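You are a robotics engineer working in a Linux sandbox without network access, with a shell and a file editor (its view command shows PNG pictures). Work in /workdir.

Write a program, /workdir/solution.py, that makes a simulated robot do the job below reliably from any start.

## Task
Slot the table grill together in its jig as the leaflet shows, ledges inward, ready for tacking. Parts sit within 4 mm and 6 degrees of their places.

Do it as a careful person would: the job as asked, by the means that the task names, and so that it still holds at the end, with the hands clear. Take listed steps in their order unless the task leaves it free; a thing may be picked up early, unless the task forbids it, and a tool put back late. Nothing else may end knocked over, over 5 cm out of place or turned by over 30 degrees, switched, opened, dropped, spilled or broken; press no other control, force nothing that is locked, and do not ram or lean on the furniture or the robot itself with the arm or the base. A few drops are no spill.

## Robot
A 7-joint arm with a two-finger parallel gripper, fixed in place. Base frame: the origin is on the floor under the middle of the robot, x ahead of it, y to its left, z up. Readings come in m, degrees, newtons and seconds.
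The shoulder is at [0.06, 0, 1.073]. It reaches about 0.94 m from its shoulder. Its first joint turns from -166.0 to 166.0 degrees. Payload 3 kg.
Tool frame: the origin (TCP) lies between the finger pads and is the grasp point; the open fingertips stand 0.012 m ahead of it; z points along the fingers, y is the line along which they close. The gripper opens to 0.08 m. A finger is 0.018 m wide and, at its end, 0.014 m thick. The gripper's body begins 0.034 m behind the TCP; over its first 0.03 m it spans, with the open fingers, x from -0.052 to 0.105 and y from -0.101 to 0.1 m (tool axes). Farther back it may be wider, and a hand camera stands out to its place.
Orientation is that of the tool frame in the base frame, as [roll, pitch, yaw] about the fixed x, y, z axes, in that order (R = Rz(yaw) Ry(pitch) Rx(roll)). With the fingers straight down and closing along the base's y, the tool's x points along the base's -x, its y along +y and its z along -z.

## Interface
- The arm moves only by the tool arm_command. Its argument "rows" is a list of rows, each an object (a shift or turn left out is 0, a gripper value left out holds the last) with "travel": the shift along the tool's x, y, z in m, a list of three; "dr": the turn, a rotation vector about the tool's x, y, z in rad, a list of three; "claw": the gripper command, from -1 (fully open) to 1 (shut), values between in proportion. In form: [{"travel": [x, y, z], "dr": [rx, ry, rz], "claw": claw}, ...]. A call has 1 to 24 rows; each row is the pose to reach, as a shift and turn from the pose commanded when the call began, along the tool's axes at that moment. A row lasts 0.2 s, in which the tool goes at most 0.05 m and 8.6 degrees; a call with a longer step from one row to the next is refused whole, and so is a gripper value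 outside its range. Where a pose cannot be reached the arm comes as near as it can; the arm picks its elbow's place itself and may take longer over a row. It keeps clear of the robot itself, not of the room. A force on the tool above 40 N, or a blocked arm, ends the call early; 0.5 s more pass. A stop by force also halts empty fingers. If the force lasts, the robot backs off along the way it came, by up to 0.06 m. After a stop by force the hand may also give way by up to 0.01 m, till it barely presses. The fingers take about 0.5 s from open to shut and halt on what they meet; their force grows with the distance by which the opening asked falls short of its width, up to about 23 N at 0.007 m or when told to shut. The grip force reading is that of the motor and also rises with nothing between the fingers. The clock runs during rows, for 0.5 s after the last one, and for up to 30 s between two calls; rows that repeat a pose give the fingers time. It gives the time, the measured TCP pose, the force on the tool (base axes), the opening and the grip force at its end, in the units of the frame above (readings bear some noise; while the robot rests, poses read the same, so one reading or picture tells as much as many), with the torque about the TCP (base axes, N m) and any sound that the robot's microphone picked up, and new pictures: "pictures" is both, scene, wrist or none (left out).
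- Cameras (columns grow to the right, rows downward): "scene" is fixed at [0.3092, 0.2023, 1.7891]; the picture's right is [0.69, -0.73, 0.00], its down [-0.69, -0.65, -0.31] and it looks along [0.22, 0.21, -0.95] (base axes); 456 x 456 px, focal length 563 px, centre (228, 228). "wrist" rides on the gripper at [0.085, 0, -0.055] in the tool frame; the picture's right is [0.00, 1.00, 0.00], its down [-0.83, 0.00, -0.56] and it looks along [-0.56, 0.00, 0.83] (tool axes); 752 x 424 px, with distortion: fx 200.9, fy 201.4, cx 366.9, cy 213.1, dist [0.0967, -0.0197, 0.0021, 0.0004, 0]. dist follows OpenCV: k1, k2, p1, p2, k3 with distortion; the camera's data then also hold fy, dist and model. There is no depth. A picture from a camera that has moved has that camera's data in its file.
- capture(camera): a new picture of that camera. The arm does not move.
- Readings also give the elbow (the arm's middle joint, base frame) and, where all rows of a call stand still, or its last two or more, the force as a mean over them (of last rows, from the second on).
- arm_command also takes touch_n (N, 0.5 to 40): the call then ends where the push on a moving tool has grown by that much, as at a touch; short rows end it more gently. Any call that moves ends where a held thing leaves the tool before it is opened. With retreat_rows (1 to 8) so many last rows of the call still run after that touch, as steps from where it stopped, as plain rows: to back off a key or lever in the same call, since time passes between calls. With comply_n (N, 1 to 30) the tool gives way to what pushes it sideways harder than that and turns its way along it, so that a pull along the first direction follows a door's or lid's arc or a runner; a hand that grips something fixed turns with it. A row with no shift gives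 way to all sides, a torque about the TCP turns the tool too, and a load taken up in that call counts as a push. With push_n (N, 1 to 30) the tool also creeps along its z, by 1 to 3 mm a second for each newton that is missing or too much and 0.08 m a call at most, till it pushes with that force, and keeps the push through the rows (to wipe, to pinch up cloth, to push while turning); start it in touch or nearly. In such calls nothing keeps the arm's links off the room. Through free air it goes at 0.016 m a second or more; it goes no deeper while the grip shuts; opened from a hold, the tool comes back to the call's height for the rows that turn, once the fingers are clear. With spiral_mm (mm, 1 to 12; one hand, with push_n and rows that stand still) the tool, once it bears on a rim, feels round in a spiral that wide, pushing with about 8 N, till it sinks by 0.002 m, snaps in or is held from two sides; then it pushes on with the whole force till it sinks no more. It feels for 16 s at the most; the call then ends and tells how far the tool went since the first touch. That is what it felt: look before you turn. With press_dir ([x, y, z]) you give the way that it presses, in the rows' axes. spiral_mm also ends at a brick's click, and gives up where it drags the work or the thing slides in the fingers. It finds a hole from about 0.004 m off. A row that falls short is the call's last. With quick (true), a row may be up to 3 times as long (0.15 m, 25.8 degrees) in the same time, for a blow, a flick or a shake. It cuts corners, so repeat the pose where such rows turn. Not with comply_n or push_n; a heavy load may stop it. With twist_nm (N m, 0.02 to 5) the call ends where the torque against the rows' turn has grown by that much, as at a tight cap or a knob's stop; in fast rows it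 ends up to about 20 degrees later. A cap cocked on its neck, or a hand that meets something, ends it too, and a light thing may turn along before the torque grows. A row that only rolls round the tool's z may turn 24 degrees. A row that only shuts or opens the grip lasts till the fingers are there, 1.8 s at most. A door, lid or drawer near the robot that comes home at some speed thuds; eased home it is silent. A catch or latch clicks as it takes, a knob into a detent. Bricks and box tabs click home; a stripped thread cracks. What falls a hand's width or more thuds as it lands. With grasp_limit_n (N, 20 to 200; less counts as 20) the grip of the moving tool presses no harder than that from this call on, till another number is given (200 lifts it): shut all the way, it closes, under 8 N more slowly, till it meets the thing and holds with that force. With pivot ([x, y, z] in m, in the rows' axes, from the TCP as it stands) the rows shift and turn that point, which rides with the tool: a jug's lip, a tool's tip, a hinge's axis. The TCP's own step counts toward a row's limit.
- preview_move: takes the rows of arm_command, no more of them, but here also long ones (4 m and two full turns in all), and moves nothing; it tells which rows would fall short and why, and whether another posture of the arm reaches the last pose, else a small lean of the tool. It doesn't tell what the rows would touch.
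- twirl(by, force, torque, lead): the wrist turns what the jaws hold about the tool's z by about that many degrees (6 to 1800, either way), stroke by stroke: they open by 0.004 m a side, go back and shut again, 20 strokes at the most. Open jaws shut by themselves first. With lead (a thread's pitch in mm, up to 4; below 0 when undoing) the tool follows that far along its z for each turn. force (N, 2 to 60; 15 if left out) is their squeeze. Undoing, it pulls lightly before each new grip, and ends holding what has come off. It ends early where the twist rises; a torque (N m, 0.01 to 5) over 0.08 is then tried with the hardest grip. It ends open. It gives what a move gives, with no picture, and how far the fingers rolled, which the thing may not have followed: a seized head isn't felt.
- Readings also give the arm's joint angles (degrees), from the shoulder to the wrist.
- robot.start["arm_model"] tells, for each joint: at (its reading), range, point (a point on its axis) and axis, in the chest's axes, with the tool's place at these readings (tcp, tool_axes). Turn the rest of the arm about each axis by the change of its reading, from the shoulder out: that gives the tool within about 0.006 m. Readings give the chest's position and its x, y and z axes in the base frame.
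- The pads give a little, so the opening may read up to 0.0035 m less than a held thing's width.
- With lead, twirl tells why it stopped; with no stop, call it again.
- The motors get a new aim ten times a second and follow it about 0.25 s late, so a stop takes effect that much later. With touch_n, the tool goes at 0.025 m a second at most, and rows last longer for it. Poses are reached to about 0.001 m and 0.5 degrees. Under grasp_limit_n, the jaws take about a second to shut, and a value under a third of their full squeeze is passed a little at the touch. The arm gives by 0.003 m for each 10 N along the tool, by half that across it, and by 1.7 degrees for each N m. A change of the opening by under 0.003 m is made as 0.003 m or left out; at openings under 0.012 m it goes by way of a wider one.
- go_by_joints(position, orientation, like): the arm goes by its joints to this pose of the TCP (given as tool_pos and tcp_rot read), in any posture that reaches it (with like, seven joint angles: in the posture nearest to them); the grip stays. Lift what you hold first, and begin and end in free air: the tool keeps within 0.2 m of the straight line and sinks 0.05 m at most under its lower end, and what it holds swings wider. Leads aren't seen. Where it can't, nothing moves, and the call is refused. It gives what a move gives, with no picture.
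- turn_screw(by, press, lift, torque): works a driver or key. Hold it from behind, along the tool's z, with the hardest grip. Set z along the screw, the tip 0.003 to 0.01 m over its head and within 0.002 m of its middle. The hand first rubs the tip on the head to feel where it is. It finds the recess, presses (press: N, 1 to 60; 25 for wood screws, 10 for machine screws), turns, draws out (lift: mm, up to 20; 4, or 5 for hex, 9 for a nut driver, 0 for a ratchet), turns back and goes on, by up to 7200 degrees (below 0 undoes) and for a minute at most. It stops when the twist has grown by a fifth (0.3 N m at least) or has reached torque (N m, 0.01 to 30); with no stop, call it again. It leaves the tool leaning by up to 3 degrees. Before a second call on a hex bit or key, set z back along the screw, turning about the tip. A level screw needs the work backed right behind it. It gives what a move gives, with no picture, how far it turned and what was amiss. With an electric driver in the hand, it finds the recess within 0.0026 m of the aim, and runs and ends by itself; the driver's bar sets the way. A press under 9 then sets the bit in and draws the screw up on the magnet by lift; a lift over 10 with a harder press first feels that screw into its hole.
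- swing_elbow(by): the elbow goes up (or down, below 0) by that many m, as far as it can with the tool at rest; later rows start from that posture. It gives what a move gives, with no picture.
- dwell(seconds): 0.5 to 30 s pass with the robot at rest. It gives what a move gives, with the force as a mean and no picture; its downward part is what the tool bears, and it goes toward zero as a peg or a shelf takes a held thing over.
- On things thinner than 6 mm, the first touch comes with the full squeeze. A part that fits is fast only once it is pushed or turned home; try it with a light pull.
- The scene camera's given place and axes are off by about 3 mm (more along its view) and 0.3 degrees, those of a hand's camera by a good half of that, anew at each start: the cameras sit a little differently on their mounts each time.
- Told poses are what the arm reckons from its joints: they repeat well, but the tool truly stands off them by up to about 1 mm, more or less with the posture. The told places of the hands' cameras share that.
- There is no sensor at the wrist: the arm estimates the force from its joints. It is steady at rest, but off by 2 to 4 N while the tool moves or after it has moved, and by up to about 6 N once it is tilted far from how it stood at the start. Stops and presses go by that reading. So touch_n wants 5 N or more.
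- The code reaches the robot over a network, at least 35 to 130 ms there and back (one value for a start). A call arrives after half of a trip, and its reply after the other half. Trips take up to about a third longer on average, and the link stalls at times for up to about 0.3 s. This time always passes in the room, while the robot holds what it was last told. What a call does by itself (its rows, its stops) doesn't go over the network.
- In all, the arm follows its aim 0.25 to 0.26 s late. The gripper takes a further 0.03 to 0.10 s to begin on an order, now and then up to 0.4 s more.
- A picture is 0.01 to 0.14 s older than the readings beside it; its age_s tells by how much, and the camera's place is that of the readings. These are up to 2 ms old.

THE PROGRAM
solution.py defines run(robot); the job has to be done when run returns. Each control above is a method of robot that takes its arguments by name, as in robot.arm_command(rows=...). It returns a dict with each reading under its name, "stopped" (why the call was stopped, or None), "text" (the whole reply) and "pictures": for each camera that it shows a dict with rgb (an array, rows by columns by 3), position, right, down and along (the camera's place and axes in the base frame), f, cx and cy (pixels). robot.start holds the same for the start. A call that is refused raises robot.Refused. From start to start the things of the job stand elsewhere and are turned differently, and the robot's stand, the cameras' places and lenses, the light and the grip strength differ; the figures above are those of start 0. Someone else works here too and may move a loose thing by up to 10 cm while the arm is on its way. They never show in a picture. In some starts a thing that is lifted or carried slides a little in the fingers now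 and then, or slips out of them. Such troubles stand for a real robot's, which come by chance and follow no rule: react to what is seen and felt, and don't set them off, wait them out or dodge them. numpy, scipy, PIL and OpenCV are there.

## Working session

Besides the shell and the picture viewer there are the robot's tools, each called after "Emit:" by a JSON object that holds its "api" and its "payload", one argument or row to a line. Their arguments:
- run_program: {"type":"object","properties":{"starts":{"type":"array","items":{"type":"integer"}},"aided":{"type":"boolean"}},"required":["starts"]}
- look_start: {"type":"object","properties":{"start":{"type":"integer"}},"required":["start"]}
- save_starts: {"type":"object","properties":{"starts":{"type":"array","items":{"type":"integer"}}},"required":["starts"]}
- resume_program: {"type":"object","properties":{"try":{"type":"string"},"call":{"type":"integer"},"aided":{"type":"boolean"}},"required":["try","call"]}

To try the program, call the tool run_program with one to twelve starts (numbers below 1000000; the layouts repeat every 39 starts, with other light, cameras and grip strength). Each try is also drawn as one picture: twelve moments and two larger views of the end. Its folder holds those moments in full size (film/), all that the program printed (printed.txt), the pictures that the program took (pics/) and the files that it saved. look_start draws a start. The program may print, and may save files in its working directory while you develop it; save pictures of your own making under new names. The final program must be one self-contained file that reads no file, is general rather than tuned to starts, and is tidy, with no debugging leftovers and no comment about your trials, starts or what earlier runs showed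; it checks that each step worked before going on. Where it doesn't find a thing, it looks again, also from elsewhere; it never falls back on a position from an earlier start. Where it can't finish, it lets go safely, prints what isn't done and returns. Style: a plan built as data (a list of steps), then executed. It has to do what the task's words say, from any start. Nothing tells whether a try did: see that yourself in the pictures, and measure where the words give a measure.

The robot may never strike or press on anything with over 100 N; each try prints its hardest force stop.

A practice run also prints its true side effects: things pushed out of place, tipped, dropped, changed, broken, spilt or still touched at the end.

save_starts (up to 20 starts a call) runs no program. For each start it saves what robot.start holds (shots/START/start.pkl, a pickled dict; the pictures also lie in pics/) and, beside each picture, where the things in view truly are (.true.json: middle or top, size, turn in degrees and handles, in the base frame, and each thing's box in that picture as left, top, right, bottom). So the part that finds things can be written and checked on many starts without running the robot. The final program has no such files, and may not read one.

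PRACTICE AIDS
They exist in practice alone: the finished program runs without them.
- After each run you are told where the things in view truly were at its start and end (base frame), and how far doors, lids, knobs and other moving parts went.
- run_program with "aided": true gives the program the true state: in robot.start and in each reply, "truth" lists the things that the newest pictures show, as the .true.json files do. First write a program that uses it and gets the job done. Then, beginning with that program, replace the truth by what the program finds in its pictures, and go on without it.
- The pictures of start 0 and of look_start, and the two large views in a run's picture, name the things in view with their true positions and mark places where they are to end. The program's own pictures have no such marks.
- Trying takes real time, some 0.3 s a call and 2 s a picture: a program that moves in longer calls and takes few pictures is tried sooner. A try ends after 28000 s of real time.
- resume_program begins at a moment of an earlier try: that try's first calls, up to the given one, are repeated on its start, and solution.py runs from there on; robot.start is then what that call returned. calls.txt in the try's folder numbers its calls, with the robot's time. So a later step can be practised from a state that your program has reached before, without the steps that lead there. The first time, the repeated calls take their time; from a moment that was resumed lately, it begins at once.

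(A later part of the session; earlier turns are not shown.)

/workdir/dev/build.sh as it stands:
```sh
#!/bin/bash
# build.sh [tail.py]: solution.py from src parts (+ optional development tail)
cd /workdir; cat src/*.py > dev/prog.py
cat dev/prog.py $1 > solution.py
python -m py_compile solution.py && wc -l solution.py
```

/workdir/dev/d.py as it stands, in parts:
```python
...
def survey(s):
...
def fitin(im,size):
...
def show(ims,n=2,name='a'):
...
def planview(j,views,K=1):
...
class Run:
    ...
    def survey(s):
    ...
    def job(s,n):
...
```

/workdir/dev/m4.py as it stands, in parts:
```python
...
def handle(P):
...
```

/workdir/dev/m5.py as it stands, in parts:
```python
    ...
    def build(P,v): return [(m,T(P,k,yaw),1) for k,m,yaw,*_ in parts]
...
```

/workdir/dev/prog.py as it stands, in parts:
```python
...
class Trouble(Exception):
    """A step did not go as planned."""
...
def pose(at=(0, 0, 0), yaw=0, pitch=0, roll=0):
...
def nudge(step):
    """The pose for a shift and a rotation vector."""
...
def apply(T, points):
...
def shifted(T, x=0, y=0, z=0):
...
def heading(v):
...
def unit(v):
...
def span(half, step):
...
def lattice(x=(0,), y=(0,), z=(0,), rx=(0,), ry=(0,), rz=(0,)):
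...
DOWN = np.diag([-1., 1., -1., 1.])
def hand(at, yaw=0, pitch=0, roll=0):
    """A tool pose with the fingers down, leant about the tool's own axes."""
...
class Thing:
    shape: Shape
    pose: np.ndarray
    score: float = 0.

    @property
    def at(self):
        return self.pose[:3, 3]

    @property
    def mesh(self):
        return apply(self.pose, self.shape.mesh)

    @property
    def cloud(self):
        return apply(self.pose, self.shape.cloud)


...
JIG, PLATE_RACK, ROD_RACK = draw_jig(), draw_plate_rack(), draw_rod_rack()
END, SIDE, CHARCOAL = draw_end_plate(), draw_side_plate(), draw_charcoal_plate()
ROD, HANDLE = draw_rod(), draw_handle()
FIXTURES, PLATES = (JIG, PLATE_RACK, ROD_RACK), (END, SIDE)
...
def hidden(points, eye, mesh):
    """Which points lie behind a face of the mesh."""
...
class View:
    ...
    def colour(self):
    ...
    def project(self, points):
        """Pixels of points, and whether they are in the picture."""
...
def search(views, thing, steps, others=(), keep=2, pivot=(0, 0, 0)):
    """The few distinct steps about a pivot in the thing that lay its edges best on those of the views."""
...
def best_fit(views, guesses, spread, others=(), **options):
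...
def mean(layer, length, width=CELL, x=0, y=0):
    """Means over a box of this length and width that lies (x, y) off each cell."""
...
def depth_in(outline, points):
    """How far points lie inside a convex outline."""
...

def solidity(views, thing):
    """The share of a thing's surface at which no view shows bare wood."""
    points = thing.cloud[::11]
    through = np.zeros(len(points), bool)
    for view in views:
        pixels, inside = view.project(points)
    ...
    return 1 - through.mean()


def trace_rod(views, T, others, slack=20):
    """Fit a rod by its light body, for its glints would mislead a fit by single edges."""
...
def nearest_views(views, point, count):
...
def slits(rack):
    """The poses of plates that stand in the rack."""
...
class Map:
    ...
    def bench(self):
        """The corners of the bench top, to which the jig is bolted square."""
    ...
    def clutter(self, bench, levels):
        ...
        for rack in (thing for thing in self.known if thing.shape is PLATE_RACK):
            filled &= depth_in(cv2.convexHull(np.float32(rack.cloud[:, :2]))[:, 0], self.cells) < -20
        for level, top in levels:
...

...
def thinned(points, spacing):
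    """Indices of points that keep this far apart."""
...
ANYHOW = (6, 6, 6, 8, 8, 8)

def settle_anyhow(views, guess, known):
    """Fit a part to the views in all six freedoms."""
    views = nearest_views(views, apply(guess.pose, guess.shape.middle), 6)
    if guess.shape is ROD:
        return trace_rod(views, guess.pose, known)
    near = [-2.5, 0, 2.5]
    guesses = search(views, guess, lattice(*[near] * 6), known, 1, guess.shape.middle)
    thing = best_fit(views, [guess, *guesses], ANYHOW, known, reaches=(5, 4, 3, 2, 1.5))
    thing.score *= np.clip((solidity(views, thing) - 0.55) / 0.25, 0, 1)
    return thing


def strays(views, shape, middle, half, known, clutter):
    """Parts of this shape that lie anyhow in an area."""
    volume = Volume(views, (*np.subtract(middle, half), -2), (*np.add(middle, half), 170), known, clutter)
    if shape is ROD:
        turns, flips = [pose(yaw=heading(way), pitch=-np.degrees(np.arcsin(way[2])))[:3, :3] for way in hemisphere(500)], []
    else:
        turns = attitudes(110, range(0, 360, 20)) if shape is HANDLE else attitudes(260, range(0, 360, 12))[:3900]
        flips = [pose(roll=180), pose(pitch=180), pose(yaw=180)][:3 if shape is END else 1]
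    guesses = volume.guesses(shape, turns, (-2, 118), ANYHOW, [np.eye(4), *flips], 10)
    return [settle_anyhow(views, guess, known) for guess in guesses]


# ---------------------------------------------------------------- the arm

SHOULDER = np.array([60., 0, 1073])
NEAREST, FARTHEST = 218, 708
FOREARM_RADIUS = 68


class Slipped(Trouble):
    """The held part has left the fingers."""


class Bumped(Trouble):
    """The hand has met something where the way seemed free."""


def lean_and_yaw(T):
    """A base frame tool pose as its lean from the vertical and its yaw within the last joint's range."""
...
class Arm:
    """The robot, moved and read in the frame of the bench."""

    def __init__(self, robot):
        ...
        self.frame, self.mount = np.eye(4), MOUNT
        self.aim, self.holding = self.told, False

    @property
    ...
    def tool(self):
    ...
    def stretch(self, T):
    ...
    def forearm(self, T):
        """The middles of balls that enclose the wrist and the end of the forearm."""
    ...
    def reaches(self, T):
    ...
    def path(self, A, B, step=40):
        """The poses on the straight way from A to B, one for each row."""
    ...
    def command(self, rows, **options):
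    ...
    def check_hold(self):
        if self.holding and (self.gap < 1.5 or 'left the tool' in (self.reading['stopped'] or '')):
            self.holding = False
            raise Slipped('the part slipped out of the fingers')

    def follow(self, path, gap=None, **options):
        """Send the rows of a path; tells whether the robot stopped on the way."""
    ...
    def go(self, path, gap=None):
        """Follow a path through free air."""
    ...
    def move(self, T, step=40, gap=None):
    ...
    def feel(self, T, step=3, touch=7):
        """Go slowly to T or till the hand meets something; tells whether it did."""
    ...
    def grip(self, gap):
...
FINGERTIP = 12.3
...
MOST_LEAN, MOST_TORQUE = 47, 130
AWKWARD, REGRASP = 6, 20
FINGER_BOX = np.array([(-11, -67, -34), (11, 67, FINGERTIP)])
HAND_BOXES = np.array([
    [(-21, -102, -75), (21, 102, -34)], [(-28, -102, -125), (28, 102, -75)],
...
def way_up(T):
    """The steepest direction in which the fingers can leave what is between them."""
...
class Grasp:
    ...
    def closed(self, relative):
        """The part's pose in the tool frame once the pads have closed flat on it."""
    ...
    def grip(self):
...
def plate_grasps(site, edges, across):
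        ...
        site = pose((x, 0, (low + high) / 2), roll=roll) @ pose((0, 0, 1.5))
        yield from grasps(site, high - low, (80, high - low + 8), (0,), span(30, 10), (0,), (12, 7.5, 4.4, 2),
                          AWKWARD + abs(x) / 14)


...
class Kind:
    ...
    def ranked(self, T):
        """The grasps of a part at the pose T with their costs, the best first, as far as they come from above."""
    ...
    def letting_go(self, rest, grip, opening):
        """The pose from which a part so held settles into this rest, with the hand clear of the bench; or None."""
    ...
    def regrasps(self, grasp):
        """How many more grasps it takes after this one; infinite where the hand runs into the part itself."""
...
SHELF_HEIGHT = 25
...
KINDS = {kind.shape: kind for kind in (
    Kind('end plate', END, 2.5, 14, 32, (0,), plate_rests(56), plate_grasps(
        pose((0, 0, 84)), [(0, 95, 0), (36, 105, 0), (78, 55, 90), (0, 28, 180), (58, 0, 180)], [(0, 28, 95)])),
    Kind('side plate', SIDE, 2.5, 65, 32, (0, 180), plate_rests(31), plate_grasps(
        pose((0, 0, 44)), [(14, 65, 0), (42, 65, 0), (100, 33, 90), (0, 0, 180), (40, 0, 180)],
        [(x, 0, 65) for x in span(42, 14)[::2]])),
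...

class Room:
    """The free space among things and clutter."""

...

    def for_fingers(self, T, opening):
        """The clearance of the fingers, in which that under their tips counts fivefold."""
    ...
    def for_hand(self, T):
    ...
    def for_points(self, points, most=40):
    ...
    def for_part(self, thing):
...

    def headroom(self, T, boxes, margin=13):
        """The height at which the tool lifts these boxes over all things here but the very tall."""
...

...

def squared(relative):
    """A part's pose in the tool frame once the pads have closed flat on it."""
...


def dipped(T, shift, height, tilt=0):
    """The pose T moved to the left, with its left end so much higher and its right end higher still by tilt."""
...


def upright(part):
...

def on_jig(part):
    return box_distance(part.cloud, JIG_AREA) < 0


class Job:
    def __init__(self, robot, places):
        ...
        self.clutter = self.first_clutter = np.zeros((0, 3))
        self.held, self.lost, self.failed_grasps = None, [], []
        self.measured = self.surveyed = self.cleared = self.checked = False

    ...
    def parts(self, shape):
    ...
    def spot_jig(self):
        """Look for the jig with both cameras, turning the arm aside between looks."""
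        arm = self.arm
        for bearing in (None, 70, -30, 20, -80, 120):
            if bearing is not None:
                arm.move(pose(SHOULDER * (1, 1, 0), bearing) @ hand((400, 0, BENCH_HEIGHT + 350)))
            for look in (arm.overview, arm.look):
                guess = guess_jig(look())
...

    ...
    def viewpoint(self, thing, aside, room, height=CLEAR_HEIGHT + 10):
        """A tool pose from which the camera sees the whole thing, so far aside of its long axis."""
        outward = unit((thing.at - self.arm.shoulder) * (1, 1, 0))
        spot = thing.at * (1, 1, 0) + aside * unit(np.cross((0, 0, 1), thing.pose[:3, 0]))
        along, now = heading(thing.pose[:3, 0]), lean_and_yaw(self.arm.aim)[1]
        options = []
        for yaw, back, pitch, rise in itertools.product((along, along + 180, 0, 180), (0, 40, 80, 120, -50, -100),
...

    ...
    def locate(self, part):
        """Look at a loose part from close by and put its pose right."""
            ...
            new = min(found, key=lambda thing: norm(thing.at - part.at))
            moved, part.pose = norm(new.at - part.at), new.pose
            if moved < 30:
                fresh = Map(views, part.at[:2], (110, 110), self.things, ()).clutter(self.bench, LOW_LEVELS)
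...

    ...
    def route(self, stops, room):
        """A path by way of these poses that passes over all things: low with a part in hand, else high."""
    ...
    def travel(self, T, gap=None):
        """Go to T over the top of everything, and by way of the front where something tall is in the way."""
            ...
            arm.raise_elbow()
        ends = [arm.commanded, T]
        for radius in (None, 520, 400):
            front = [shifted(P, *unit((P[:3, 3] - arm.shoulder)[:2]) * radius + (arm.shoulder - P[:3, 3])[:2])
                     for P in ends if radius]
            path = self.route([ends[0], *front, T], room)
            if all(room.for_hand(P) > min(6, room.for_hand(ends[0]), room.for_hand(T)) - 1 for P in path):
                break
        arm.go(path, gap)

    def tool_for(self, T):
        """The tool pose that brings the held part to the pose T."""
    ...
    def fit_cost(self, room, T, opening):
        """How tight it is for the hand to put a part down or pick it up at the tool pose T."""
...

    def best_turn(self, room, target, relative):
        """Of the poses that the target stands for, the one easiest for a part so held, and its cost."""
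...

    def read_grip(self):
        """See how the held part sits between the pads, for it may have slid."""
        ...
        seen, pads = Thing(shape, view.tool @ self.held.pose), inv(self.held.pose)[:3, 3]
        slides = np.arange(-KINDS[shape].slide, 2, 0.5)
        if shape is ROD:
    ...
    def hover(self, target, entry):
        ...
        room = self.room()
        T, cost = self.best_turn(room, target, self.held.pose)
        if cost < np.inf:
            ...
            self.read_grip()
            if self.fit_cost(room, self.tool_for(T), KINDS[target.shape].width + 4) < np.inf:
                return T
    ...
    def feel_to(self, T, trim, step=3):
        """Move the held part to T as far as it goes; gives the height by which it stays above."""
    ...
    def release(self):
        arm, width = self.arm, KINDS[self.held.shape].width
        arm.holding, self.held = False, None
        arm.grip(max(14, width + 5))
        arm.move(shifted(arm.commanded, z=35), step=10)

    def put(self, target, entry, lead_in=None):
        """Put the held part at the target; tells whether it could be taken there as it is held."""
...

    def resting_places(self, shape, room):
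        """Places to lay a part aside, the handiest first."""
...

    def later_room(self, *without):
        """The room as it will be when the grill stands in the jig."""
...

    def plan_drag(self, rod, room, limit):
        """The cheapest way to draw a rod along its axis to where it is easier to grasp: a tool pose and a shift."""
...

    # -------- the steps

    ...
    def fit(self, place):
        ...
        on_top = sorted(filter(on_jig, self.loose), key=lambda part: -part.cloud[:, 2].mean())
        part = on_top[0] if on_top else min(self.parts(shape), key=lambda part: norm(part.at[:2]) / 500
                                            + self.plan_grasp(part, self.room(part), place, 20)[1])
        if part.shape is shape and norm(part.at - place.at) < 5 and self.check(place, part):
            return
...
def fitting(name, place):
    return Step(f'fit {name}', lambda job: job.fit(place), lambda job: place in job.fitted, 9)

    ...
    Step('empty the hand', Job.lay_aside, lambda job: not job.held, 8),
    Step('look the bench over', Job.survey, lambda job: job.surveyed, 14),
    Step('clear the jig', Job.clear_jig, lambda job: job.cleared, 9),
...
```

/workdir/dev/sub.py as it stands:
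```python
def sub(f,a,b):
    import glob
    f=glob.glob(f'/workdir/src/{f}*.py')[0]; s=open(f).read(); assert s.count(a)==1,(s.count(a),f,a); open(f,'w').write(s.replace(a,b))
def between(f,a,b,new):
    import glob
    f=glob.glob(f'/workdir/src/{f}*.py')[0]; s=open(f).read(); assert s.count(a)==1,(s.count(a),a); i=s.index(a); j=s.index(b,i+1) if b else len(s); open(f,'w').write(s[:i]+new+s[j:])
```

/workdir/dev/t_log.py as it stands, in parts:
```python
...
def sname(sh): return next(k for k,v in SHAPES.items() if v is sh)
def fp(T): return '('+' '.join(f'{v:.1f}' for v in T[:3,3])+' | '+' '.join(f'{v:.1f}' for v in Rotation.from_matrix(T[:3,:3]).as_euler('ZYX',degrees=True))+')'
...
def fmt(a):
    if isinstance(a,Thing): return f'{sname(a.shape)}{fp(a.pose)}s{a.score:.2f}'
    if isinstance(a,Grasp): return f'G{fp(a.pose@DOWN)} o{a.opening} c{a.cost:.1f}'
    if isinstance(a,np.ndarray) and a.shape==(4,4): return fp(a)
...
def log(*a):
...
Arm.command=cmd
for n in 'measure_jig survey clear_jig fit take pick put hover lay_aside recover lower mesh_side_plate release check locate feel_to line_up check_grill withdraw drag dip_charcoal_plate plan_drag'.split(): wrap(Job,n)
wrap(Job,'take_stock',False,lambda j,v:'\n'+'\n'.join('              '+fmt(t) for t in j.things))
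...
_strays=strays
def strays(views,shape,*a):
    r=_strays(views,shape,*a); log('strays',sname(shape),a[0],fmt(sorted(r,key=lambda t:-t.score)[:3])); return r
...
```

```bash
cd /workdir/dev; cat > b_.py <<'E'
from sub import *
sub('50',"(12, 7.5, 4.4, 2),\n                          AWKWARD","(7.5, 4.4, 2),\n                          AWKWARD")
sub('50','''    def headroom(self''','''    def top_under(self, thing):
        """The height of the tallest point under or close by a thing."""
        return self.points[depth_in(footprint(thing.cloud), self.points[:, :2]) > -5, 2].max(initial=0)

    def lets_slide(self, thing, shift):
        """Whether a thing can slide by this shift without running into anything."""
        cloud = thing.cloud
        level = self.points[(self.points[:, 2] > cloud[:, 2].min() + 2.5) & (self.points[:, 2] < cloud[:, 2].max() + 9), :2]
        swept = level[depth_in(footprint(np.vstack([cloud, cloud + shift])), level) > 2]
        return (depth_in(footprint(cloud), swept) > -1).all()

    def headroom(self''')
sub('50','''class Room:''','''def pushes(part, way):
    """Poses of the shut fingers to move a part this way from: (cost, pose, whether they press on its top)."""
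    cloud, middle = part.cloud, part.middle
    ahead, aside = (cloud - middle) @ way, (cloud - middle) @ np.cross((0, 0, 1), way)
    rear = cloud[np.argmin(np.where(abs(aside) < 7, ahead + abs(aside), np.inf))]
    tops = [max(np.flatnonzero(norm((cloud - cloud[i])[:, :2], axis=1) < 17), key=lambda k: cloud[k, 2])
            for i in thinned(cloud * (1, 1, 0), 30)]
    rolls = part.shape is ROD and abs(part.pose[:3, 0] @ way) < 0.9
    for turn, pitch in itertools.product(range(0, 360, 90), span(30, 10)):
        T = hand((0, 0, 0), heading(way) + turn, pitch) @ pose((0, 0, -FINGERTIP))
        tip = apply(T, lattice((-9, 9), (-14.5, 14.5), (FINGERTIP - 8, FINGERTIP))[:, :3])
        if part.shape in (ROD, HANDLE):
            at = (rear - ((tip @ way).max() + BACKLASH) * way) * (1, 1, 0)
            yield abs(pitch) / 10, shifted(T, *at[:2], max(cloud[:, 2].min(), 0) + 1.5 - tip[:, 2].min()), False
        for k in tops if not (rolls or part.shape is ROD and pitch) else ():
            cost = 1 + abs(pitch) / 10 + abs(aside[k]) / 15 + max(0, -ahead[k]) / 40
            yield cost, shifted(T, *cloud[k] - (0, 0, tip[:, 2].min())), True


class Room:''')
sub('50','AWKWARD, REGRASP = 6, 20\n','AWKWARD, REGRASP = 6, 20\nBACKLASH = 5\n')
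sub('10','''    @property
    def mesh(self):
        return apply(self.pose, self.shape.mesh)
''','''    @property
    def middle(self):
        return apply(self.pose, self.shape.middle)

    @property
    def mesh(self):
        return apply(self.pose, self.shape.mesh)
''')
sub('30','''def solidity(''','''def footprint(points):
    return cv2.convexHull(np.float32(points[:, :2]))[:, 0]


def solidity(''')
sub('30','depth_in(cv2.convexHull(np.float32(rack.cloud[:, :2]))[:, 0], self.cells)','depth_in(footprint(rack.cloud), self.cells)')
between('35','def settle_anyhow','def strays','''def settle_anyhow(views, guess, known):
    """Fit a part to the views in all six freedoms."""
    views = nearest_views(views, guess.middle, 6)
    if guess.shape is ROD:
        return trace_rod(views, guess.pose, known)
    near = [-2.5, 0, 2.5]
    guesses = search(views, guess, lattice(*[near] * 6), known, 1, guess.shape.middle)
    thing = best_fit(views, [guess, *guesses], ANYHOW, known, reaches=(5, 4, 3, 2, 1.5))
    thing.score *= np.clip((solidity(views, thing) - 0.55) / 0.25, 0, 1)
    tilt = np.cross(thing.pose[:3, 1], (0, 0, np.sign(thing.pose[2, 1])))
    if guess.shape in PLATES and norm(tilt) < 0.04:
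        thing.pose = pose(thing.middle) @ nudge(np.r_[0, 0, 0, np.degrees(tilt)]) @ pose(-thing.middle) @ thing.pose
    thing.pose = shifted(thing.pose, z=np.clip(-thing.cloud[:, 2].min(), 0, 3))
    return thing


def slit_shows(views, handle, others):
    """How clearly the views show the dark slit of a handle's hook where this pose has it; below 0 if they do not."""
    mouth = [((0, y, 0), (0, 0, -1)) for y in span(12, 3)]
    sides = [((0, 15 * side, z), (0, side, 0)) for side in (1, -1) for z in (5, 8, 11)]
    points, normals = np.array(mouth + sides, float).transpose(1, 0, 2)
    across, total = span(6, 0.75), 0
    for view in views:
        spots = apply(handle.pose, points + normals)
        facing = np.sum(unit(view.eye - spots) * (normals @ handle.pose[:3, :3].T), 1)
        pixels, inside = view.project(apply(handle.pose, points[:, None] + np.outer(across, (1, 0, 0))))
        seen = inside.all(1) & (facing > 0.3)
        for blocker in (handle, view.fingers, *others):
            seen &= ~hidden(spots, view.eye, blocker.mesh)
        light = cv2.remap(view.colour.mean(2), pixels.astype(np.float32), None, cv2.INTER_LINEAR) + 10
        rims = np.minimum(light[:, across < -2].max(1), light[:, across > 2].max(1))
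        total += np.sum(seen * facing * (np.minimum(1 - light[:, abs(across) < 2].min(1) / rims, 0.45) - 0.2))
    return total


def right_way_up(views, handle, others):
    """A handle looks nearly the same when turned over, but for its slit."""
    turned = Thing(HANDLE, handle.pose @ pose((0, 0, 24), roll=180))
    if slit_shows(views, turned, others) > slit_shows(views, handle, others):
        return settle_anyhow(views, turned, others)
    return handle


''')
sub('40',"if self.holding and (self.gap < 1.5 or","if self.holding and (self.gap < self.holding / 2 or")
sub('40',"self.aim, self.holding = self.told, False","self.aim, self.holding = self.told, 0")
sub('40',"            self.holding = False\n","            self.holding = 0\n")
sub('40','"""The robot, moved and read in the frame of the bench."""','"""The robot, moved and read in the frame of the bench; holding is the width between its pads, or 0."""')
between('60','def squared','def dipped','')
sub('60','''def on_jig(part):''','''def tried_before(T, poses):
    """The cost of a tool pose that is much like some that came to nothing."""
    return sum(6 * (norm(miss[:3]) < 25 and norm(miss[3:]) < 60) + 2 * (norm(miss) < 10)
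               for miss in (offset(T, other) for other in poses))


def on_jig(part):''')
sub('60',"self.held, self.lost, self.failed_grasps = None, [], []","self.held = self.grasp = None\n        self.lost, self.failed_grasps, self.pushes = [], [], []")
sub('60','''        outward = unit((thing.at - self.arm.shoulder) * (1, 1, 0))
        spot = thing.at * (1, 1, 0) + aside * unit(np.cross((0, 0, 1), thing.pose[:3, 0]))
        along, now = heading(thing.pose[:3, 0]), lean_and_yaw(self.arm.aim)[1]
''','''        outward = unit((thing.middle - self.arm.shoulder) * (1, 1, 0))
        along, now = heading(thing.pose[:3, 0]), lean_and_yaw(self.arm.aim)[1]
        spot = apply(pose(thing.middle * (1, 1, 0), along), (0, aside, 0))
''')
sub('60','''            moved, part.pose = norm(new.at - part.at), new.pose
''','''            if part.shape is HANDLE:
                new = right_way_up(views, new, others)
            moved, part.pose = norm(new.middle - part.middle), new.pose
''')
between('60','    def best_turn','    def read_grip','''    def best_turn(self, room, target, grasp, relative):
        """Of the poses that the target stands for, the one easiest for a part so held, and its cost."""
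        if abs(relative[1, 1]) < 0.9:
            return None, np.inf
        poses = [target.pose @ pose(yaw=turn) for turn in KINDS[target.shape].turns]
        costs = [self.fit_cost(room, T @ inv(relative), grasp.width + 4)
                 + abs(heading((T @ inv(relative) @ DOWN)[:3, 0])) / 360 for T in poses]
        return poses[np.argmin(costs)], min(costs)

    def plan_grasp(self, part, room, target=None, limit=np.inf, stride=1):
        """The best grasp of a part and its cost; one that cannot take it straight to the target costs more."""
        kind, best, least = KINDS[part.shape], None, limit
        for cost, grasp in itertools.islice(kind.ranked(part.pose), 0, None, stride):
            if cost >= least:
                break
            T = part.pose @ grasp.pose
            cost += self.fit_cost(room, T, grasp.opening)
            if cost < least:
                cost += REGRASP * kind.regrasps(grasp) + tried_before(T, self.failed_grasps)
            if target and cost < least:
                cost += min(self.best_turn(room, target, grasp, grasp.grip)[1] / 4, 8)
            if cost < least:
                best, least = grasp, cost
        return best, least

    def reach_in(self, T, gap, height, deeper=0):
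        """Feel the way down to T from so high above it, and deeper till the fingers just touch."""
        arm, above = self.arm, shifted(T, *height * way_up(T))
        self.travel(above, gap)
        trim = arm.trim(above)
        if arm.feel(shifted(T, *trim - (0, 0, deeper)), 5, 6) and arm.tool[2, 3] > T[2, 3] + 2.5:
            raise Trouble('the fingers met something on their way down')
        pressed = (arm.tool - arm.commanded)[2, 3] + trim[2]
        if deeper and pressed > 0.4:
            arm.move(shifted(arm.commanded, z=pressed + 0.5))

    def pick(self, part, grasp):
        """Close the fingers on a part; one that they take askew is swung up about its far edge."""
        arm, kind = self.arm, KINDS[part.shape]
        self.failed_grasps.append(part.pose @ grasp.pose)
        self.reach_in(part.pose @ grasp.pose, grasp.opening, kind.slide + 22, 2.5 * grasp.shallow)
        arm.grip(0)
        held = Thing(part.shape, grasp.closed(inv(arm.tool) @ part.pose))
        if grasp.askew > 5 and grasp.width / 2 < arm.gap < grasp.opening - 3:
            far = 2 * part.shape.middle - grasp.site[:3, 3]
            swing = apply(part.pose, far) - apply(arm.tool @ held.pose, far)
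            arm.feel(shifted(arm.commanded, *swing[:2], max(swing[2], 0) + 4), 5, 20)
        if not max(grasp.width / 2, grasp.width - 4) < arm.gap < grasp.width + 2.2:
            arm.grip(min(max(grasp.opening, arm.gap + 6), 80))
            raise Trouble(f'the fingers missed the {kind.name}')
        self.failed_grasps.pop()
        self.loose.remove(part)
        arm.holding, self.held, self.grasp, self.checked = grasp.width, held, grasp, False

''')
sub('60',"slides = np.arange(-KINDS[shape].slide, 2, 0.5)","slides = np.arange(-KINDS[shape].slide, 10 if self.grasp.askew else 2, 0.5)")
sub('60',"T, cost = self.best_turn(room, target, self.held.pose)","T, cost = self.best_turn(room, target, self.grasp, self.held.pose)")
sub('60',"self.tool_for(T), KINDS[target.shape].width + 4) < np.inf","self.tool_for(T), self.grasp.width + 4) < np.inf")
sub('60','''        arm, width = self.arm, KINDS[self.held.shape].width
        arm.holding, self.held = False, None
        arm.grip(max(14, width + 5))
        arm.move(shifted(arm.commanded, z=35), step=10)
''','''        arm = self.arm
        arm.holding, self.held = 0, None
        arm.grip(max(14, self.grasp.width + 6))
        arm.move(shifted(arm.commanded, *35 * way_up(arm.commanded)), step=10)
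''')
between('60','    def resting_places','    def later_room','''    def holders(self, shape, room):
        """The free notches or slits for a part, the handiest first."""
        if shape is ROD:
            notches = [rack.pose @ pose((0, y, 20)) for rack in self.racks(ROD_RACK) for y in span(80, 40)]
            for T, x in itertools.product(sorted(notches, key=lambda T: abs(norm(T[:2, 3]) - 250)), (0, 13, -13)):
                if room.for_part(Thing(shape, shifted(T, z=10) @ pose((x, 0, 0)))) > 4.5:
                    yield T @ pose((x, 0, 0))
        elif shape in PLATES:
            for T in (T for rack in self.racks(PLATE_RACK) for T in slits(rack)):
                if room.for_part(Thing(shape, shifted(T, z=30))) > 6:
                    yield T

    def spots(self, shape, rest, room, margin):
        """Frames in which a part may take this rest: on the rim of a rack, or on the free bench."""
        if shape in PLATES and rest.regrasps < 2:
            racks = self.racks(ROD_RACK) + self.racks(PLATE_RACK) if rest.regrasps else ()
            for rack, inset, x, yaw in itertools.product(racks, (22, 15), (0, 12, -12), (0, 180)):
                F = rack.pose @ pose(yaw=yaw) @ pose((x, rack.shape.cloud[:, 1].max() - inset, 0))
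                rise = room.top_under(Thing(shape, F @ rest.pose)) - SHELF_HEIGHT
                if abs(rise) < 7:
                    yield shifted(F, z=rise)
            return
        places = sorted(lattice(range(-220, 120, 20), range(-340, 320, 20))[:, :3], key=lambda at: norm(at + (160, 0, 0)))
        for at, yaw in itertools.product(places, range(0, 180 if shape is ROD else 360, 90)):
            spot = Thing(shape, pose(at, yaw) @ rest.pose)
            if (depth_in(self.bench, spot.cloud[::9, :2]).min() > margin + 5 and room.for_part(spot) > margin
                    and not on_jig(spot)):
                yield pose(at, yaw)

    def set_down(self, T):
        """Lower the held part to T, or as far as it goes, and let go."""
        self.travel(self.tool_for(shifted(T, z=12 + KINDS[self.held.shape].slide)))
        self.feel_to(shifted(T, z=-3), self.arm.trim(self.arm.commanded))
        self.release()

    def lay_aside(self):
        """Put the held part down where it is easy to take up again, as nearly the right way up as the grasp allows."""
        shape, room = self.held.shape, self.room()
        kind, opening, later = KINDS[shape], self.grasp.width + 6, room if shape in PLATES else self.later_room()
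        for T in self.holders(shape, room):
            if self.put(Thing(shape, T), 22 if shape in PLATES else 8):
                return self.loose.append(Thing(shape, T))
        for rest, (margin, limit) in itertools.product(kind.rests, ((20, 4), (8, 12))):
            T = kind.letting_go(rest, self.held.pose, opening)
            for F in self.spots(shape, rest, room, margin) if T is not None else ():
                part = Thing(shape, F @ rest.pose)
                if (self.fit_cost(room, self.tool_for(shifted(F @ T, z=5)), opening) < limit + 6
                        and self.plan_grasp(part, later, limit=limit + REGRASP * rest.regrasps)[0]):
                    self.set_down(F @ T)
                    return self.loose.append(part)
        raise Trouble(f'there is no place to lay the {kind.name} aside')

''')
between('60','    def plan_drag','    # -------- the steps','''    def plan_push(self, part, room, limit):
        """The cheapest way to move a part to where it is easier to grasp: a tool pose, a shift, and whether to press."""
        best, turns = None, [heading(part.pose[:3, 0]) + turn for turn in range(0, 360, 90)]
        for turn in turns + list(range(0, 0 if part.shape is ROD else 360, 45)):
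            way = pose(yaw=turn)[:3, 0]
            holds = sorted(pushes(part, way), key=lambda hold: hold[0])
            for length in (30, 50, 80, 120, 170):
                goal, stroke = Thing(part.shape, shifted(part.pose, *length * way)), min(length, 60) * way
                if not room.lets_slide(part, length * way) or depth_in(self.bench, goal.cloud[:, :2]).min() < 5:
                    break
                effort = 3 + length / 50
                grasp, grasping = self.plan_grasp(goal, room, None, min(limit - effort, 3 * REGRASP), 3)
                for cost, T, pressing in holds if grasp else ():
                    cost += effort + grasping + tried_before(T, self.pushes)
                    if cost < limit:
                        cost += max(self.fit_cost(room, shifted(T, *k * stroke), 0) for k in np.linspace(0, 1.1, 5)) / 2
                    if cost < limit:
                        best, limit = (T, stroke, pressing), cost
        return best

    def push(self, part, T, shift, pressing):
        """Move a part along with the shut fingers, from behind or by pressing on it."""
        arm = self.arm
        self.pushes.append(T)
        self.reach_in(T, 0, 22, 2 * pressing)
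        start, slack = arm.tool, 0 if pressing else BACKLASH * unit(shift)
        if pressing:
            arm.follow(arm.path(arm.commanded, shifted(arm.commanded, *shift), 6), push_n=8)
            arm.aim = arm.told
        else:
            arm.feel(shifted(arm.commanded, *shift + slack), 5, 10)
        part.pose = shifted(part.pose, *((arm.tool - start)[:3, 3] - slack) * (1, 1, 0))
        arm.move(shifted(arm.commanded, *(0, 0, 30) - slack), step=10)

    def take(self, part, target=None):
        """Look at a part and grasp it, after pushing it out of a tight place if need be."""
        for pushes_left in range(5, -1, -1):
            self.locate(part)
            room = self.room(part)
            cost = self.plan_grasp(part, room)[1]
            racked = part.shape in PLATES and upright(part)
            plan = pushes_left and cost > 7 and not racked and part.middle[2] < 70 and self.plan_push(part, room, cost)
            if not plan:
                break
            self.push(part, *plan)
        grasp = self.plan_grasp(part, room, target)[0]
        if grasp is None:
            self.surveyed = False
            raise Trouble(f'there is no room to grasp the {KINDS[part.shape].name}')
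        self.pick(part, grasp)

''')
sub('60','''        part = on_top[0] if on_top else min(self.parts(shape), key=lambda part: norm(part.at[:2]) / 500
                                            + self.plan_grasp(part, self.room(part), place, 20)[1])
''','''        first = on_top + [part for part in self.parts(shape) if shape is not ROD and not upright(part)]
        part = first[0] if first else min(self.parts(shape), key=lambda part: norm(part.at[:2]) / 500
                                          + self.plan_grasp(part, self.room(part), place, 20)[1])
''')
sub('60',"lambda job: place in job.fitted, 9)","lambda job: place in job.fitted, 14)")
sub('60',"lambda job: job.surveyed, 14)","lambda job: job.surveyed, 24)")
E
python b_.py; cd ..; sed -i 's/ drag dip_charcoal_plate plan_drag/ push dip_charcoal_plate plan_push set_down/' dev/t_log.py
python - <<'E'
s=open('/workdir/dev/t_log.py').read()
s=s.replace("o{a.opening} c{a.cost:.1f}'","o{a.opening:.0f} w{a.width} a{a.askew} c{a.cost:.1f}'")
open('/workdir/dev/t_log.py','w').write(s)
E
dev/build.sh; cat > dev/a_.py <<'E'
from d import *
g=[g for g in KINDS[SIDE].grasps if g.askew==57 and abs(g.grip[0,2])<0.01][:8]
for g in g[::2]:
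    P=apply(inv(g.pose),SIDE.cloud); P=P[(abs(P[:,0])<9)&(P[:,2]<12.3)]; print(round(g.opening/2,1),P[:,1].min(),P[:,1].max(),P[P[:,2].argmin()],inv(g.grip)[:3,3])
for name,n in (('019_start7',40),('019_start28',24),('019_start38',24),('019_start24',24),('019_start37',133)):
    r=Run(name); j=r.job(n)
    for p in j.loose:
        if p.shape in (ROD,HANDLE):
            if name=='019_start37' and abs(p.at[0]+110)<5: p.pose=right_way_up(r.views([133,134]),p,[t for t in j.things if t is not p]).pose
            t=time.time(); room=j.room(p); g,c=j.plan_grasp(p,room)
            if c>7:
                pl=j.plan_push(p,room,c); print(name,fmt(p),'cost',round(c,1),g and fp(p.pose@g.pose@DOWN),'push',pl and (fp(pl[0]@DOWN),pl[1],pl[2]),round(time.time()-t,1))
E
cd dev; python a_.py
```

```text
2145 solution.py
21.1 -17.8877651082217 16.354987895227694 [  5.43 -16.25  -8.96] [14.    0.   46.49]
21.1 -16.354987895227694 17.8877651082217 [ 5.43 16.25 -8.96] [14.    0.   46.49]
15.7 -12.498237734870656 9.990620826417299 [  5.43 -10.86  -1.96] [14.    0.   54.82]
15.7 -9.990620826417299 12.498237734870656 [ 5.43 10.86 -1.96] [14.    0.   54.82]
019_start28 ROD(140.0 -32.7 5.2 | 98.2 -0.1 0.0)s0.00 cost inf None push None 14.0
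019_start38 ROD(125.6 -99.0 5.3 | 87.5 0.2 -0.0)s0.00 cost inf None push None 34.9
019_start38 HANDLE(-168.6 181.7 0.3 | 132.0 -0.1 -0.0)s0.00 cost 8.1 (-199.9 216.5 19.2 | 132.0 19.9 -0.0) push ('(-180.9 153.4 14.1 | -0.0 0.0 0.0)', array([ 0., 60.,  0.]), False) 0.6
019_start24 ROD(-141.2 -413.0 5.7 | 2.1 -0.5 -0.0)s0.00 cost 7.6 (-67.7 -410.3 15.6 | 2.1 9.5 0.0) push None 1.9
019_start37 HANDLE(-113.9 2.6 27.5 | 99.6 -0.2 171.9)s0.00 cost 48.8 (-143.7 42.2 17.7 | 9.6 -8.1 0.2) push ('(-141.1 42.2 36.7 | -0.0 0.0 0.0)', array([-60.,   0.,   0.]), True) 1.2
```

```bash
cd /workdir/dev; cat > a_.py <<'E'
from d import *
ims=[]
for name in ('019_start28','019_start38'):
    r=Run(name); n=next(i for i,v in enumerate(r.raw) if 'locate' in v['stack']); j=r.job(n)
    im=planview(j,r.survey()); ims.append(fitin(im[:330,100:520],(840,660)))
    for p in j.loose:
        if p.shape in (ROD,):
            t=time.time(); room=j.room(p); g,c=j.plan_grasp(p,room)
            if c>7:
                pl=j.plan_push(p,room,c); print(name,fmt(p),'cost',round(c,1),g and fp(p.pose@g.pose@DOWN),'push',pl and (fp(pl[0]@DOWN),pl[1],pl[2]),round(time.time()-t,1))
                for s in (1,-1):
                    way=s*unit(p.pose[:3,0]*(1,1,0))
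                    print(way,[(l,room.lets_slide(p,l*way),round(j.plan_grasp(Thing(ROD,shifted(p.pose,*l*way)),room,None,60,3)[1],1)) for l in (30,50,80,120,170,220)])
                    for cost,T,pr in sorted(pushes(p,way),key=lambda h:h[0]):
                        f=[room.for_fingers(T,0),room.for_hand(T),j.arm.stretch(T),room.for_points(j.arm.forearm(T),99)]
                        if f[0]>0 and f[1]>0: print('   ',round(cost,1),fp(T@DOWN),pr,np.round(f,1),j.arm.reaches(T))
show(ims,1)
E
rm -f ../v/a.png; python a_.py
```

```text
019_start28 ROD(111.5 66.2 6.5 | 96.8 -0.5 0.0)s0.00 cost inf None push ('(102.7 140.6 24.3 | 6.8 0.0 0.0)', array([  7.08, -59.58,   0.  ]), True) 32.6
[-0.12  0.99  0.  ] [(30, np.True_, 60), (50, np.True_, 60), (80, np.True_, 60), (120, np.True_, 60), (170, np.True_, 60), (220, np.True_, np.float64(10.9))]
    1.0 (120.5 -28.0 16.1 | 6.8 -10.0 -0.0) False [ 12.3   6.6 640.4   inf] True
    1.0 (104.7 123.5 24.1 | 6.8 0.0 0.0) True [ 12.8   4.6 639.8   inf] True
    1.0 (102.7 140.6 24.3 | 6.8 0.0 0.0) True [ 19.8   5.7 638.2   inf] True
    1.0 (108.2 94.2 23.9 | 6.8 0.0 0.0) True [ 11.2   3.3 643.4   inf] True
    1.0 (111.7 64.9 23.6 | 6.8 0.0 0.0) True [ 11.9   1.6 648.1   inf] True
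    2.0 (118.5 -28.2 17.1 | 6.8 -20.0 0.0) False [ 12.3  14.2 614.6   inf] True
    3.0 (116.6 -28.4 17.6 | -173.2 30.0 0.0) False [ 12.1   6.2 595.8   inf] True
    3.0 (116.6 -28.4 17.6 | 6.8 -30.0 -0.0) False [ 12.1   5.6 595.8   inf] True
[ 0.12 -0.99 -0.  ] [(30, np.True_, 60), (50, np.True_, 60), (80, np.True_, 60), (120, np.True_, np.float64(17.1)), (170, np.True_, np.float64(10.2)), (220, np.True_, np.float64(6.3))]
    1.0 (111.7 64.9 23.6 | 6.8 0.0 0.0) True [ 11.9   1.6 648.1   inf] True
    1.7 (108.2 94.2 23.9 | 6.8 0.0 0.0) True [ 11.2   3.3 643.4   inf] True
    2.5 (104.7 123.5 24.1 | 6.8 0.0 0.0) True [ 12.8   4.6 639.8   inf] True
    2.9 (102.7 140.6 24.3 | 6.8 0.0 0.0) True [ 19.8   5.7 638.2   inf] True
019_start38 ROD(106.1 -27.3 8.4 | 87.1 2.6 0.0)s0.00 cost inf None push ('(108.7 67.4 15.3 | -2.9 -10.0 0.0)', array([ -3.02, -59.92,   0.  ]), False) 19.8
[ 0.05  1.   -0.  ] [(30, np.True_, 60), (50, np.True_, 60), (80, np.True_, np.float64(13.1)), (120, np.True_, np.float64(16.1)), (170, np.True_, np.float64(14.7)), (220, np.True_, np.float64(18.6))]
    1.0 (107.7 6.1 24.1 | 87.1 0.0 0.0) True [ 17.5   5.6 709.7   inf] False
    1.0 (107.7 6.1 24.1 | 177.1 0.0 0.0) True [ 13.1   5.2 709.7   inf] False
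    1.0 (107.7 6.1 24.1 | -92.9 0.0 0.0) True [ 17.5   5.6 709.7   inf] False
    1.0 (107.7 6.1 24.1 | -2.9 0.0 0.0) True [ 13.1  22.  709.7   inf] False
    1.0 (106.3 -23.4 25.4 | 87.1 0.0 0.0) True [  4.2   9.8 709.    inf] False
    1.0 (106.3 -23.4 25.4 | 177.1 0.0 0.0) True [  7.3   9.4 709.    inf] False
    1.0 (106.3 -23.4 25.4 | -92.9 0.0 0.0) True [  4.2   9.8 709.    inf] False
    1.0 (106.3 -23.4 25.4 | -2.9 0.0 0.0) True [  7.3  22.  709.    inf] False
    1.7 (104.7 -55.3 26.9 | 87.1 0.0 0.0) True [  2.6  14.7 709.5   inf] False
    1.7 (104.7 -55.3 26.9 | 177.1 0.0 0.0) True [  6.7  14.  709.5   inf] False
    1.7 (104.7 -55.3 26.9 | -92.9 0.0 0.0) True [  2.6  14.7 709.5   inf] False
    1.7 (104.7 -55.3 26.9 | -2.9 0.0 0.0) True [  6.7  22.  709.5   inf] False
    2.5 (103.0 -87.2 28.3 | 87.1 0.0 0.0) True [  0.3  17.3 711.3   inf] False
    2.5 (103.0 -87.2 28.3 | 177.1 0.0 0.0) True [  5.8  16.3 711.3   inf] False
    2.5 (103.0 -87.2 28.3 | -92.9 0.0 0.0) True [  0.3  17.3 711.3   inf] False
    2.5 (103.0 -87.2 28.3 | -2.9 0.0 0.0) True [  5.8  22.  711.3   inf] False
    2.9 (102.3 -101.9 29.0 | 87.1 0.0 0.0) True [  0.3  19.4 712.6   inf] False
    2.9 (102.3 -101.9 29.0 | 177.1 0.0 0.0) True [  5.8  17.3 712.6   inf] False
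    2.9 (102.3 -101.9 29.0 | -92.9 0.0 0.0) True [  0.3  19.4 712.6   inf] False
    2.9 (102.3 -101.9 29.0 | -2.9 0.0 0.0) True [  5.8  22.  712.6   inf] False
    3.0 (107.4 -122.1 16.8 | -2.9 30.0 0.0) False [  2.2   1.  834.    inf] False
[-0.05 -1.    0.  ] [(30, np.True_, np.float64(8.3)), (50, np.True_, np.float64(5.3)), (80, np.True_, np.float64(3.5)), (120, np.False_, np.float64(3.1)), (170, np.False_, np.float64(8.2)), (220, np.False_, np.float64(12.0))]
    0.0 (110.8 67.2 14.0 | -2.9 0.0 0.0) False [  5.9  22.  715.6   inf] False
    1.0 (108.7 67.4 15.3 | -2.9 -10.0 -0.0) False [  4.9  10.1 682.6  93.5] True
    1.0 (113.0 67.1 15.3 | -2.9 10.0 0.0) False [  6.5  22.  752.4   inf] False
    1.0 (108.7 67.4 15.3 | 177.1 10.0 0.0) False [  4.9   6.4 682.6  93.5] True
    1.0 (102.3 -101.9 29.0 | -92.9 0.0 0.0) True [  0.3  19.4 712.6   inf] False
    1.0 (102.3 -101.9 29.0 | -2.9 0.0 0.0) True [  5.8  22.  712.6   inf] False
    1.0 (102.3 -101.9 29.0 | 87.1 0.0 0.0) True [  0.3  19.4 712.6   inf] False
    1.0 (102.3 -101.9 29.0 | 177.1 0.0 0.0) True [  5.8  17.3 712.6   inf] False
    1.0 (103.0 -87.2 28.3 | -92.9 0.0 0.0) True [  0.3  17.3 711.3   inf] False
    1.0 (103.0 -87.2 28.3 | -2.9 0.0 0.0) True [  5.8  22.  711.3   inf] False
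    1.0 (103.0 -87.2 28.3 | 87.1 0.0 0.0) True [  0.3  17.3 711.3   inf] False
    1.0 (103.0 -87.2 28.3 | 177.1 0.0 0.0) True [  5.8  16.3 711.3   inf] False
    1.0 (104.7 -55.3 26.9 | -92.9 0.0 0.0) True [  2.6  14.7 709.5   inf] False
    1.0 (104.7 -55.3 26.9 | -2.9 0.0 0.0) True [  6.7  22.  709.5   inf] False
    1.0 (104.7 -55.3 26.9 | 87.1 0.0 0.0) True [  2.6  14.7 709.5   inf] False
    1.0 (104.7 -55.3 26.9 | 177.1 0.0 0.0) True [  6.7  14.  709.5   inf] False
    1.1 (106.3 -23.4 25.4 | -92.9 0.0 0.0) True [  4.2   9.8 709.    inf] False
    1.1 (106.3 -23.4 25.4 | -2.9 0.0 0.0) True [  7.3  22.  709.    inf] False
    1.1 (106.3 -23.4 25.4 | 87.1 0.0 0.0) True [  4.2   9.8 709.    inf] False
    1.1 (106.3 -23.4 25.4 | 177.1 0.0 0.0) True [  7.3   9.4 709.    inf] False
    1.8 (107.7 6.1 24.1 | -92.9 0.0 0.0) True [ 17.5   5.6 709.7   inf] False
    1.8 (107.7 6.1 24.1 | -2.9 0.0 0.0) True [ 13.1  22.  709.7   inf] False
    1.8 (107.7 6.1 24.1 | 87.1 0.0 0.0) True [ 17.5   5.6 709.7   inf] False
    1.8 (107.7 6.1 24.1 | 177.1 0.0 0.0) True [ 13.1   5.2 709.7   inf] False
    2.0 (110.5 59.7 16.3 | -92.9 20.0 0.0) False [  0.6   1.1 712.4   inf] False
    2.0 (115.0 67.0 16.3 | -2.9 20.0 0.0) False [  8.3   7.6 792.    inf] False
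    2.0 (110.5 59.7 16.3 | 87.1 -20.0 0.0) False [  0.6   1.1 712.4   inf] False
    3.0 (110.4 58.4 16.8 | -92.9 30.0 0.0) False [  0.6   1.4 714.9   inf] False
    3.0 (110.4 58.4 16.8 | 87.1 -30.0 0.0) False [  0.6   1.4 714.9   inf] False
```

View /workdir/v/a.png

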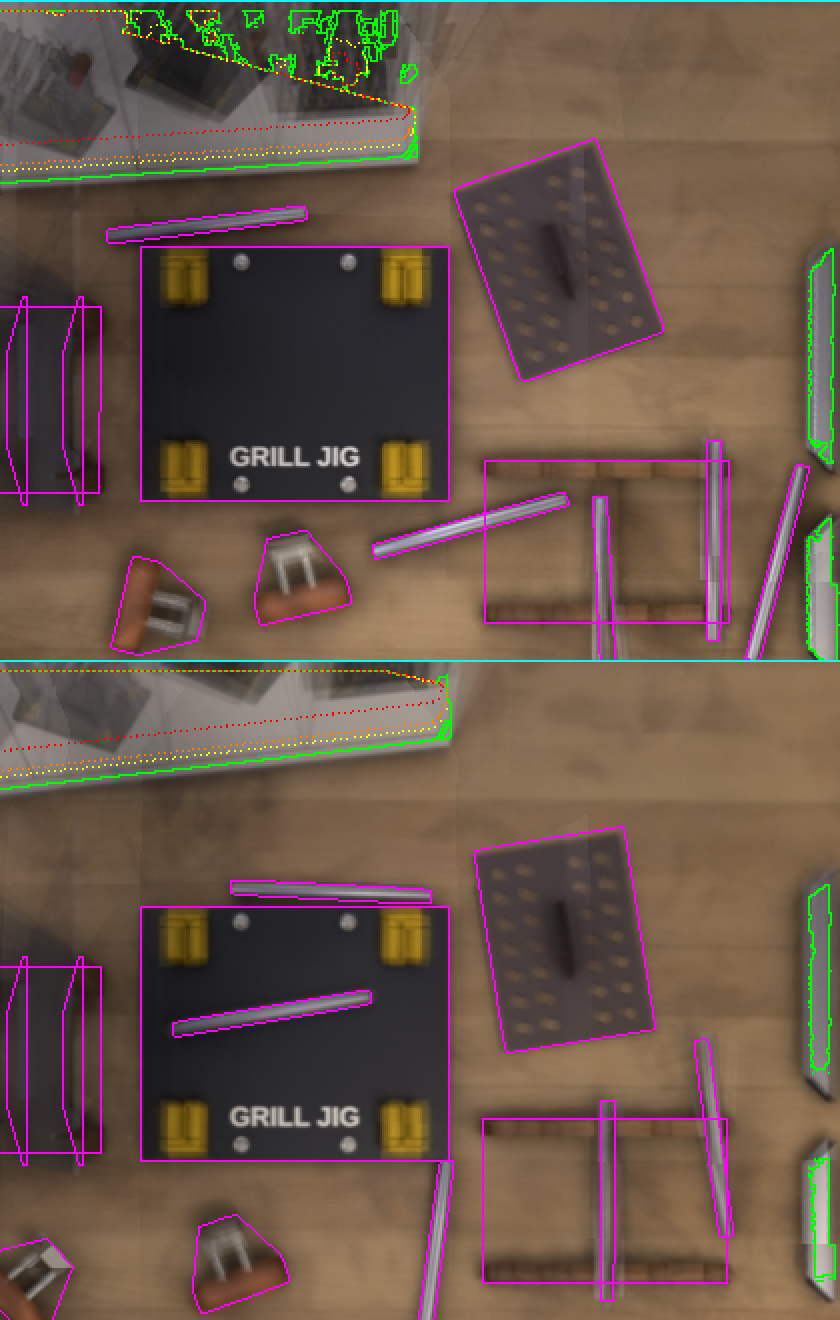

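```bash
cd /workdir/dev; cat > b_.py <<'E'
from sub import *
sub('50',"cloud[:, 2].min() + 2.5) &","cloud[:, 2].min() + 3.5) &")
sub('60','''        ends = [arm.commanded, T]
        for radius in (None, 520, 400):
            front = [shifted(P, *unit((P[:3, 3] - arm.shoulder)[:2]) * radius + (arm.shoulder - P[:3, 3])[:2])
                     for P in ends if radius]
            path = self.route([ends[0], *front, T], room)
''','''        ends = [arm.commanded, T]
        turned = shifted(T, *0.6 * (ends[0] - T)[:3, 3])
        for radius in (None, 520, 400):
            front = [shifted(P, *unit((P[:3, 3] - arm.shoulder)[:2]) * radius + (arm.shoulder - P[:3, 3])[:2])
                     for P in ends if radius]
            path = self.route([ends[0], *(front or [turned][:bool(self.held and arm.reaches(turned))]), T], room)
''')
E
python b_.py; cat > t_drop.py <<'E'

# ======== deliberate drops
DROPS=__DROPS__
_go=Arm.go
def go(self,path,gap=None):
    job=STATE['job']
    if 'rng' not in STATE:
        STATE['rng']=rng=np.random.default_rng(int(self.robot.start['pictures']['scene']['rgb'][::7,::7].sum()))
        STATE['todo']=[list(d) for d in DROPS[rng.integers(len(DROPS))]]
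    if job.held and STACK and STACK[-1]=='hover' and len(path)>3:
        for d in STATE['todo']:
            if d[0]==sname(job.held.shape) and d[1]==sum(p.shape is job.held.shape for p in job.fitted) and 'fit' in STACK and 'lay_aside' not in STACK:
                STATE['todo'].remove(d); i=int(STATE['rng'].integers(2,len(path)))
                first=max(0,i-20)
                if first: self.follow(path[:first])
                steps=[offset(self.commanded,s) for s in path[first:i+2]]
                rows=[{'travel':(s[:3]/1000).tolist(),'dr':np.radians(s[3:]).tolist(),**({'claw':1-min(80,job.grasp.width+9)/40} if k+first>=i else {})} for k,s in enumerate(steps)]
                self.command(rows); self.aim=self.told
                print('DROP',d,fp(path[i]@job.held.pose)); log('DROP',d,fp(path[i]@job.held.pose))
                self.holding=0; raise Slipped('dropped on purpose')
    _go(self,path,gap)
Arm.go=go
E
cat > drop.sh <<'E'
#!/bin/bash
# drop.sh "[[('END',0)],...]": build with the logging tail and deliberate drops
cd /workdir; (cat dev/t_log.py; sed "s/__DROPS__/$1/" dev/t_drop.py) > dev/t_tmp.py; dev/build.sh dev/t_tmp.py
E
chmod +x drop.sh; ./drop.sh "[[('END',0)],[('END',1)],[('SIDE',0)],[('SIDE',1)]]"
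```

```text
2253 solution.py
```

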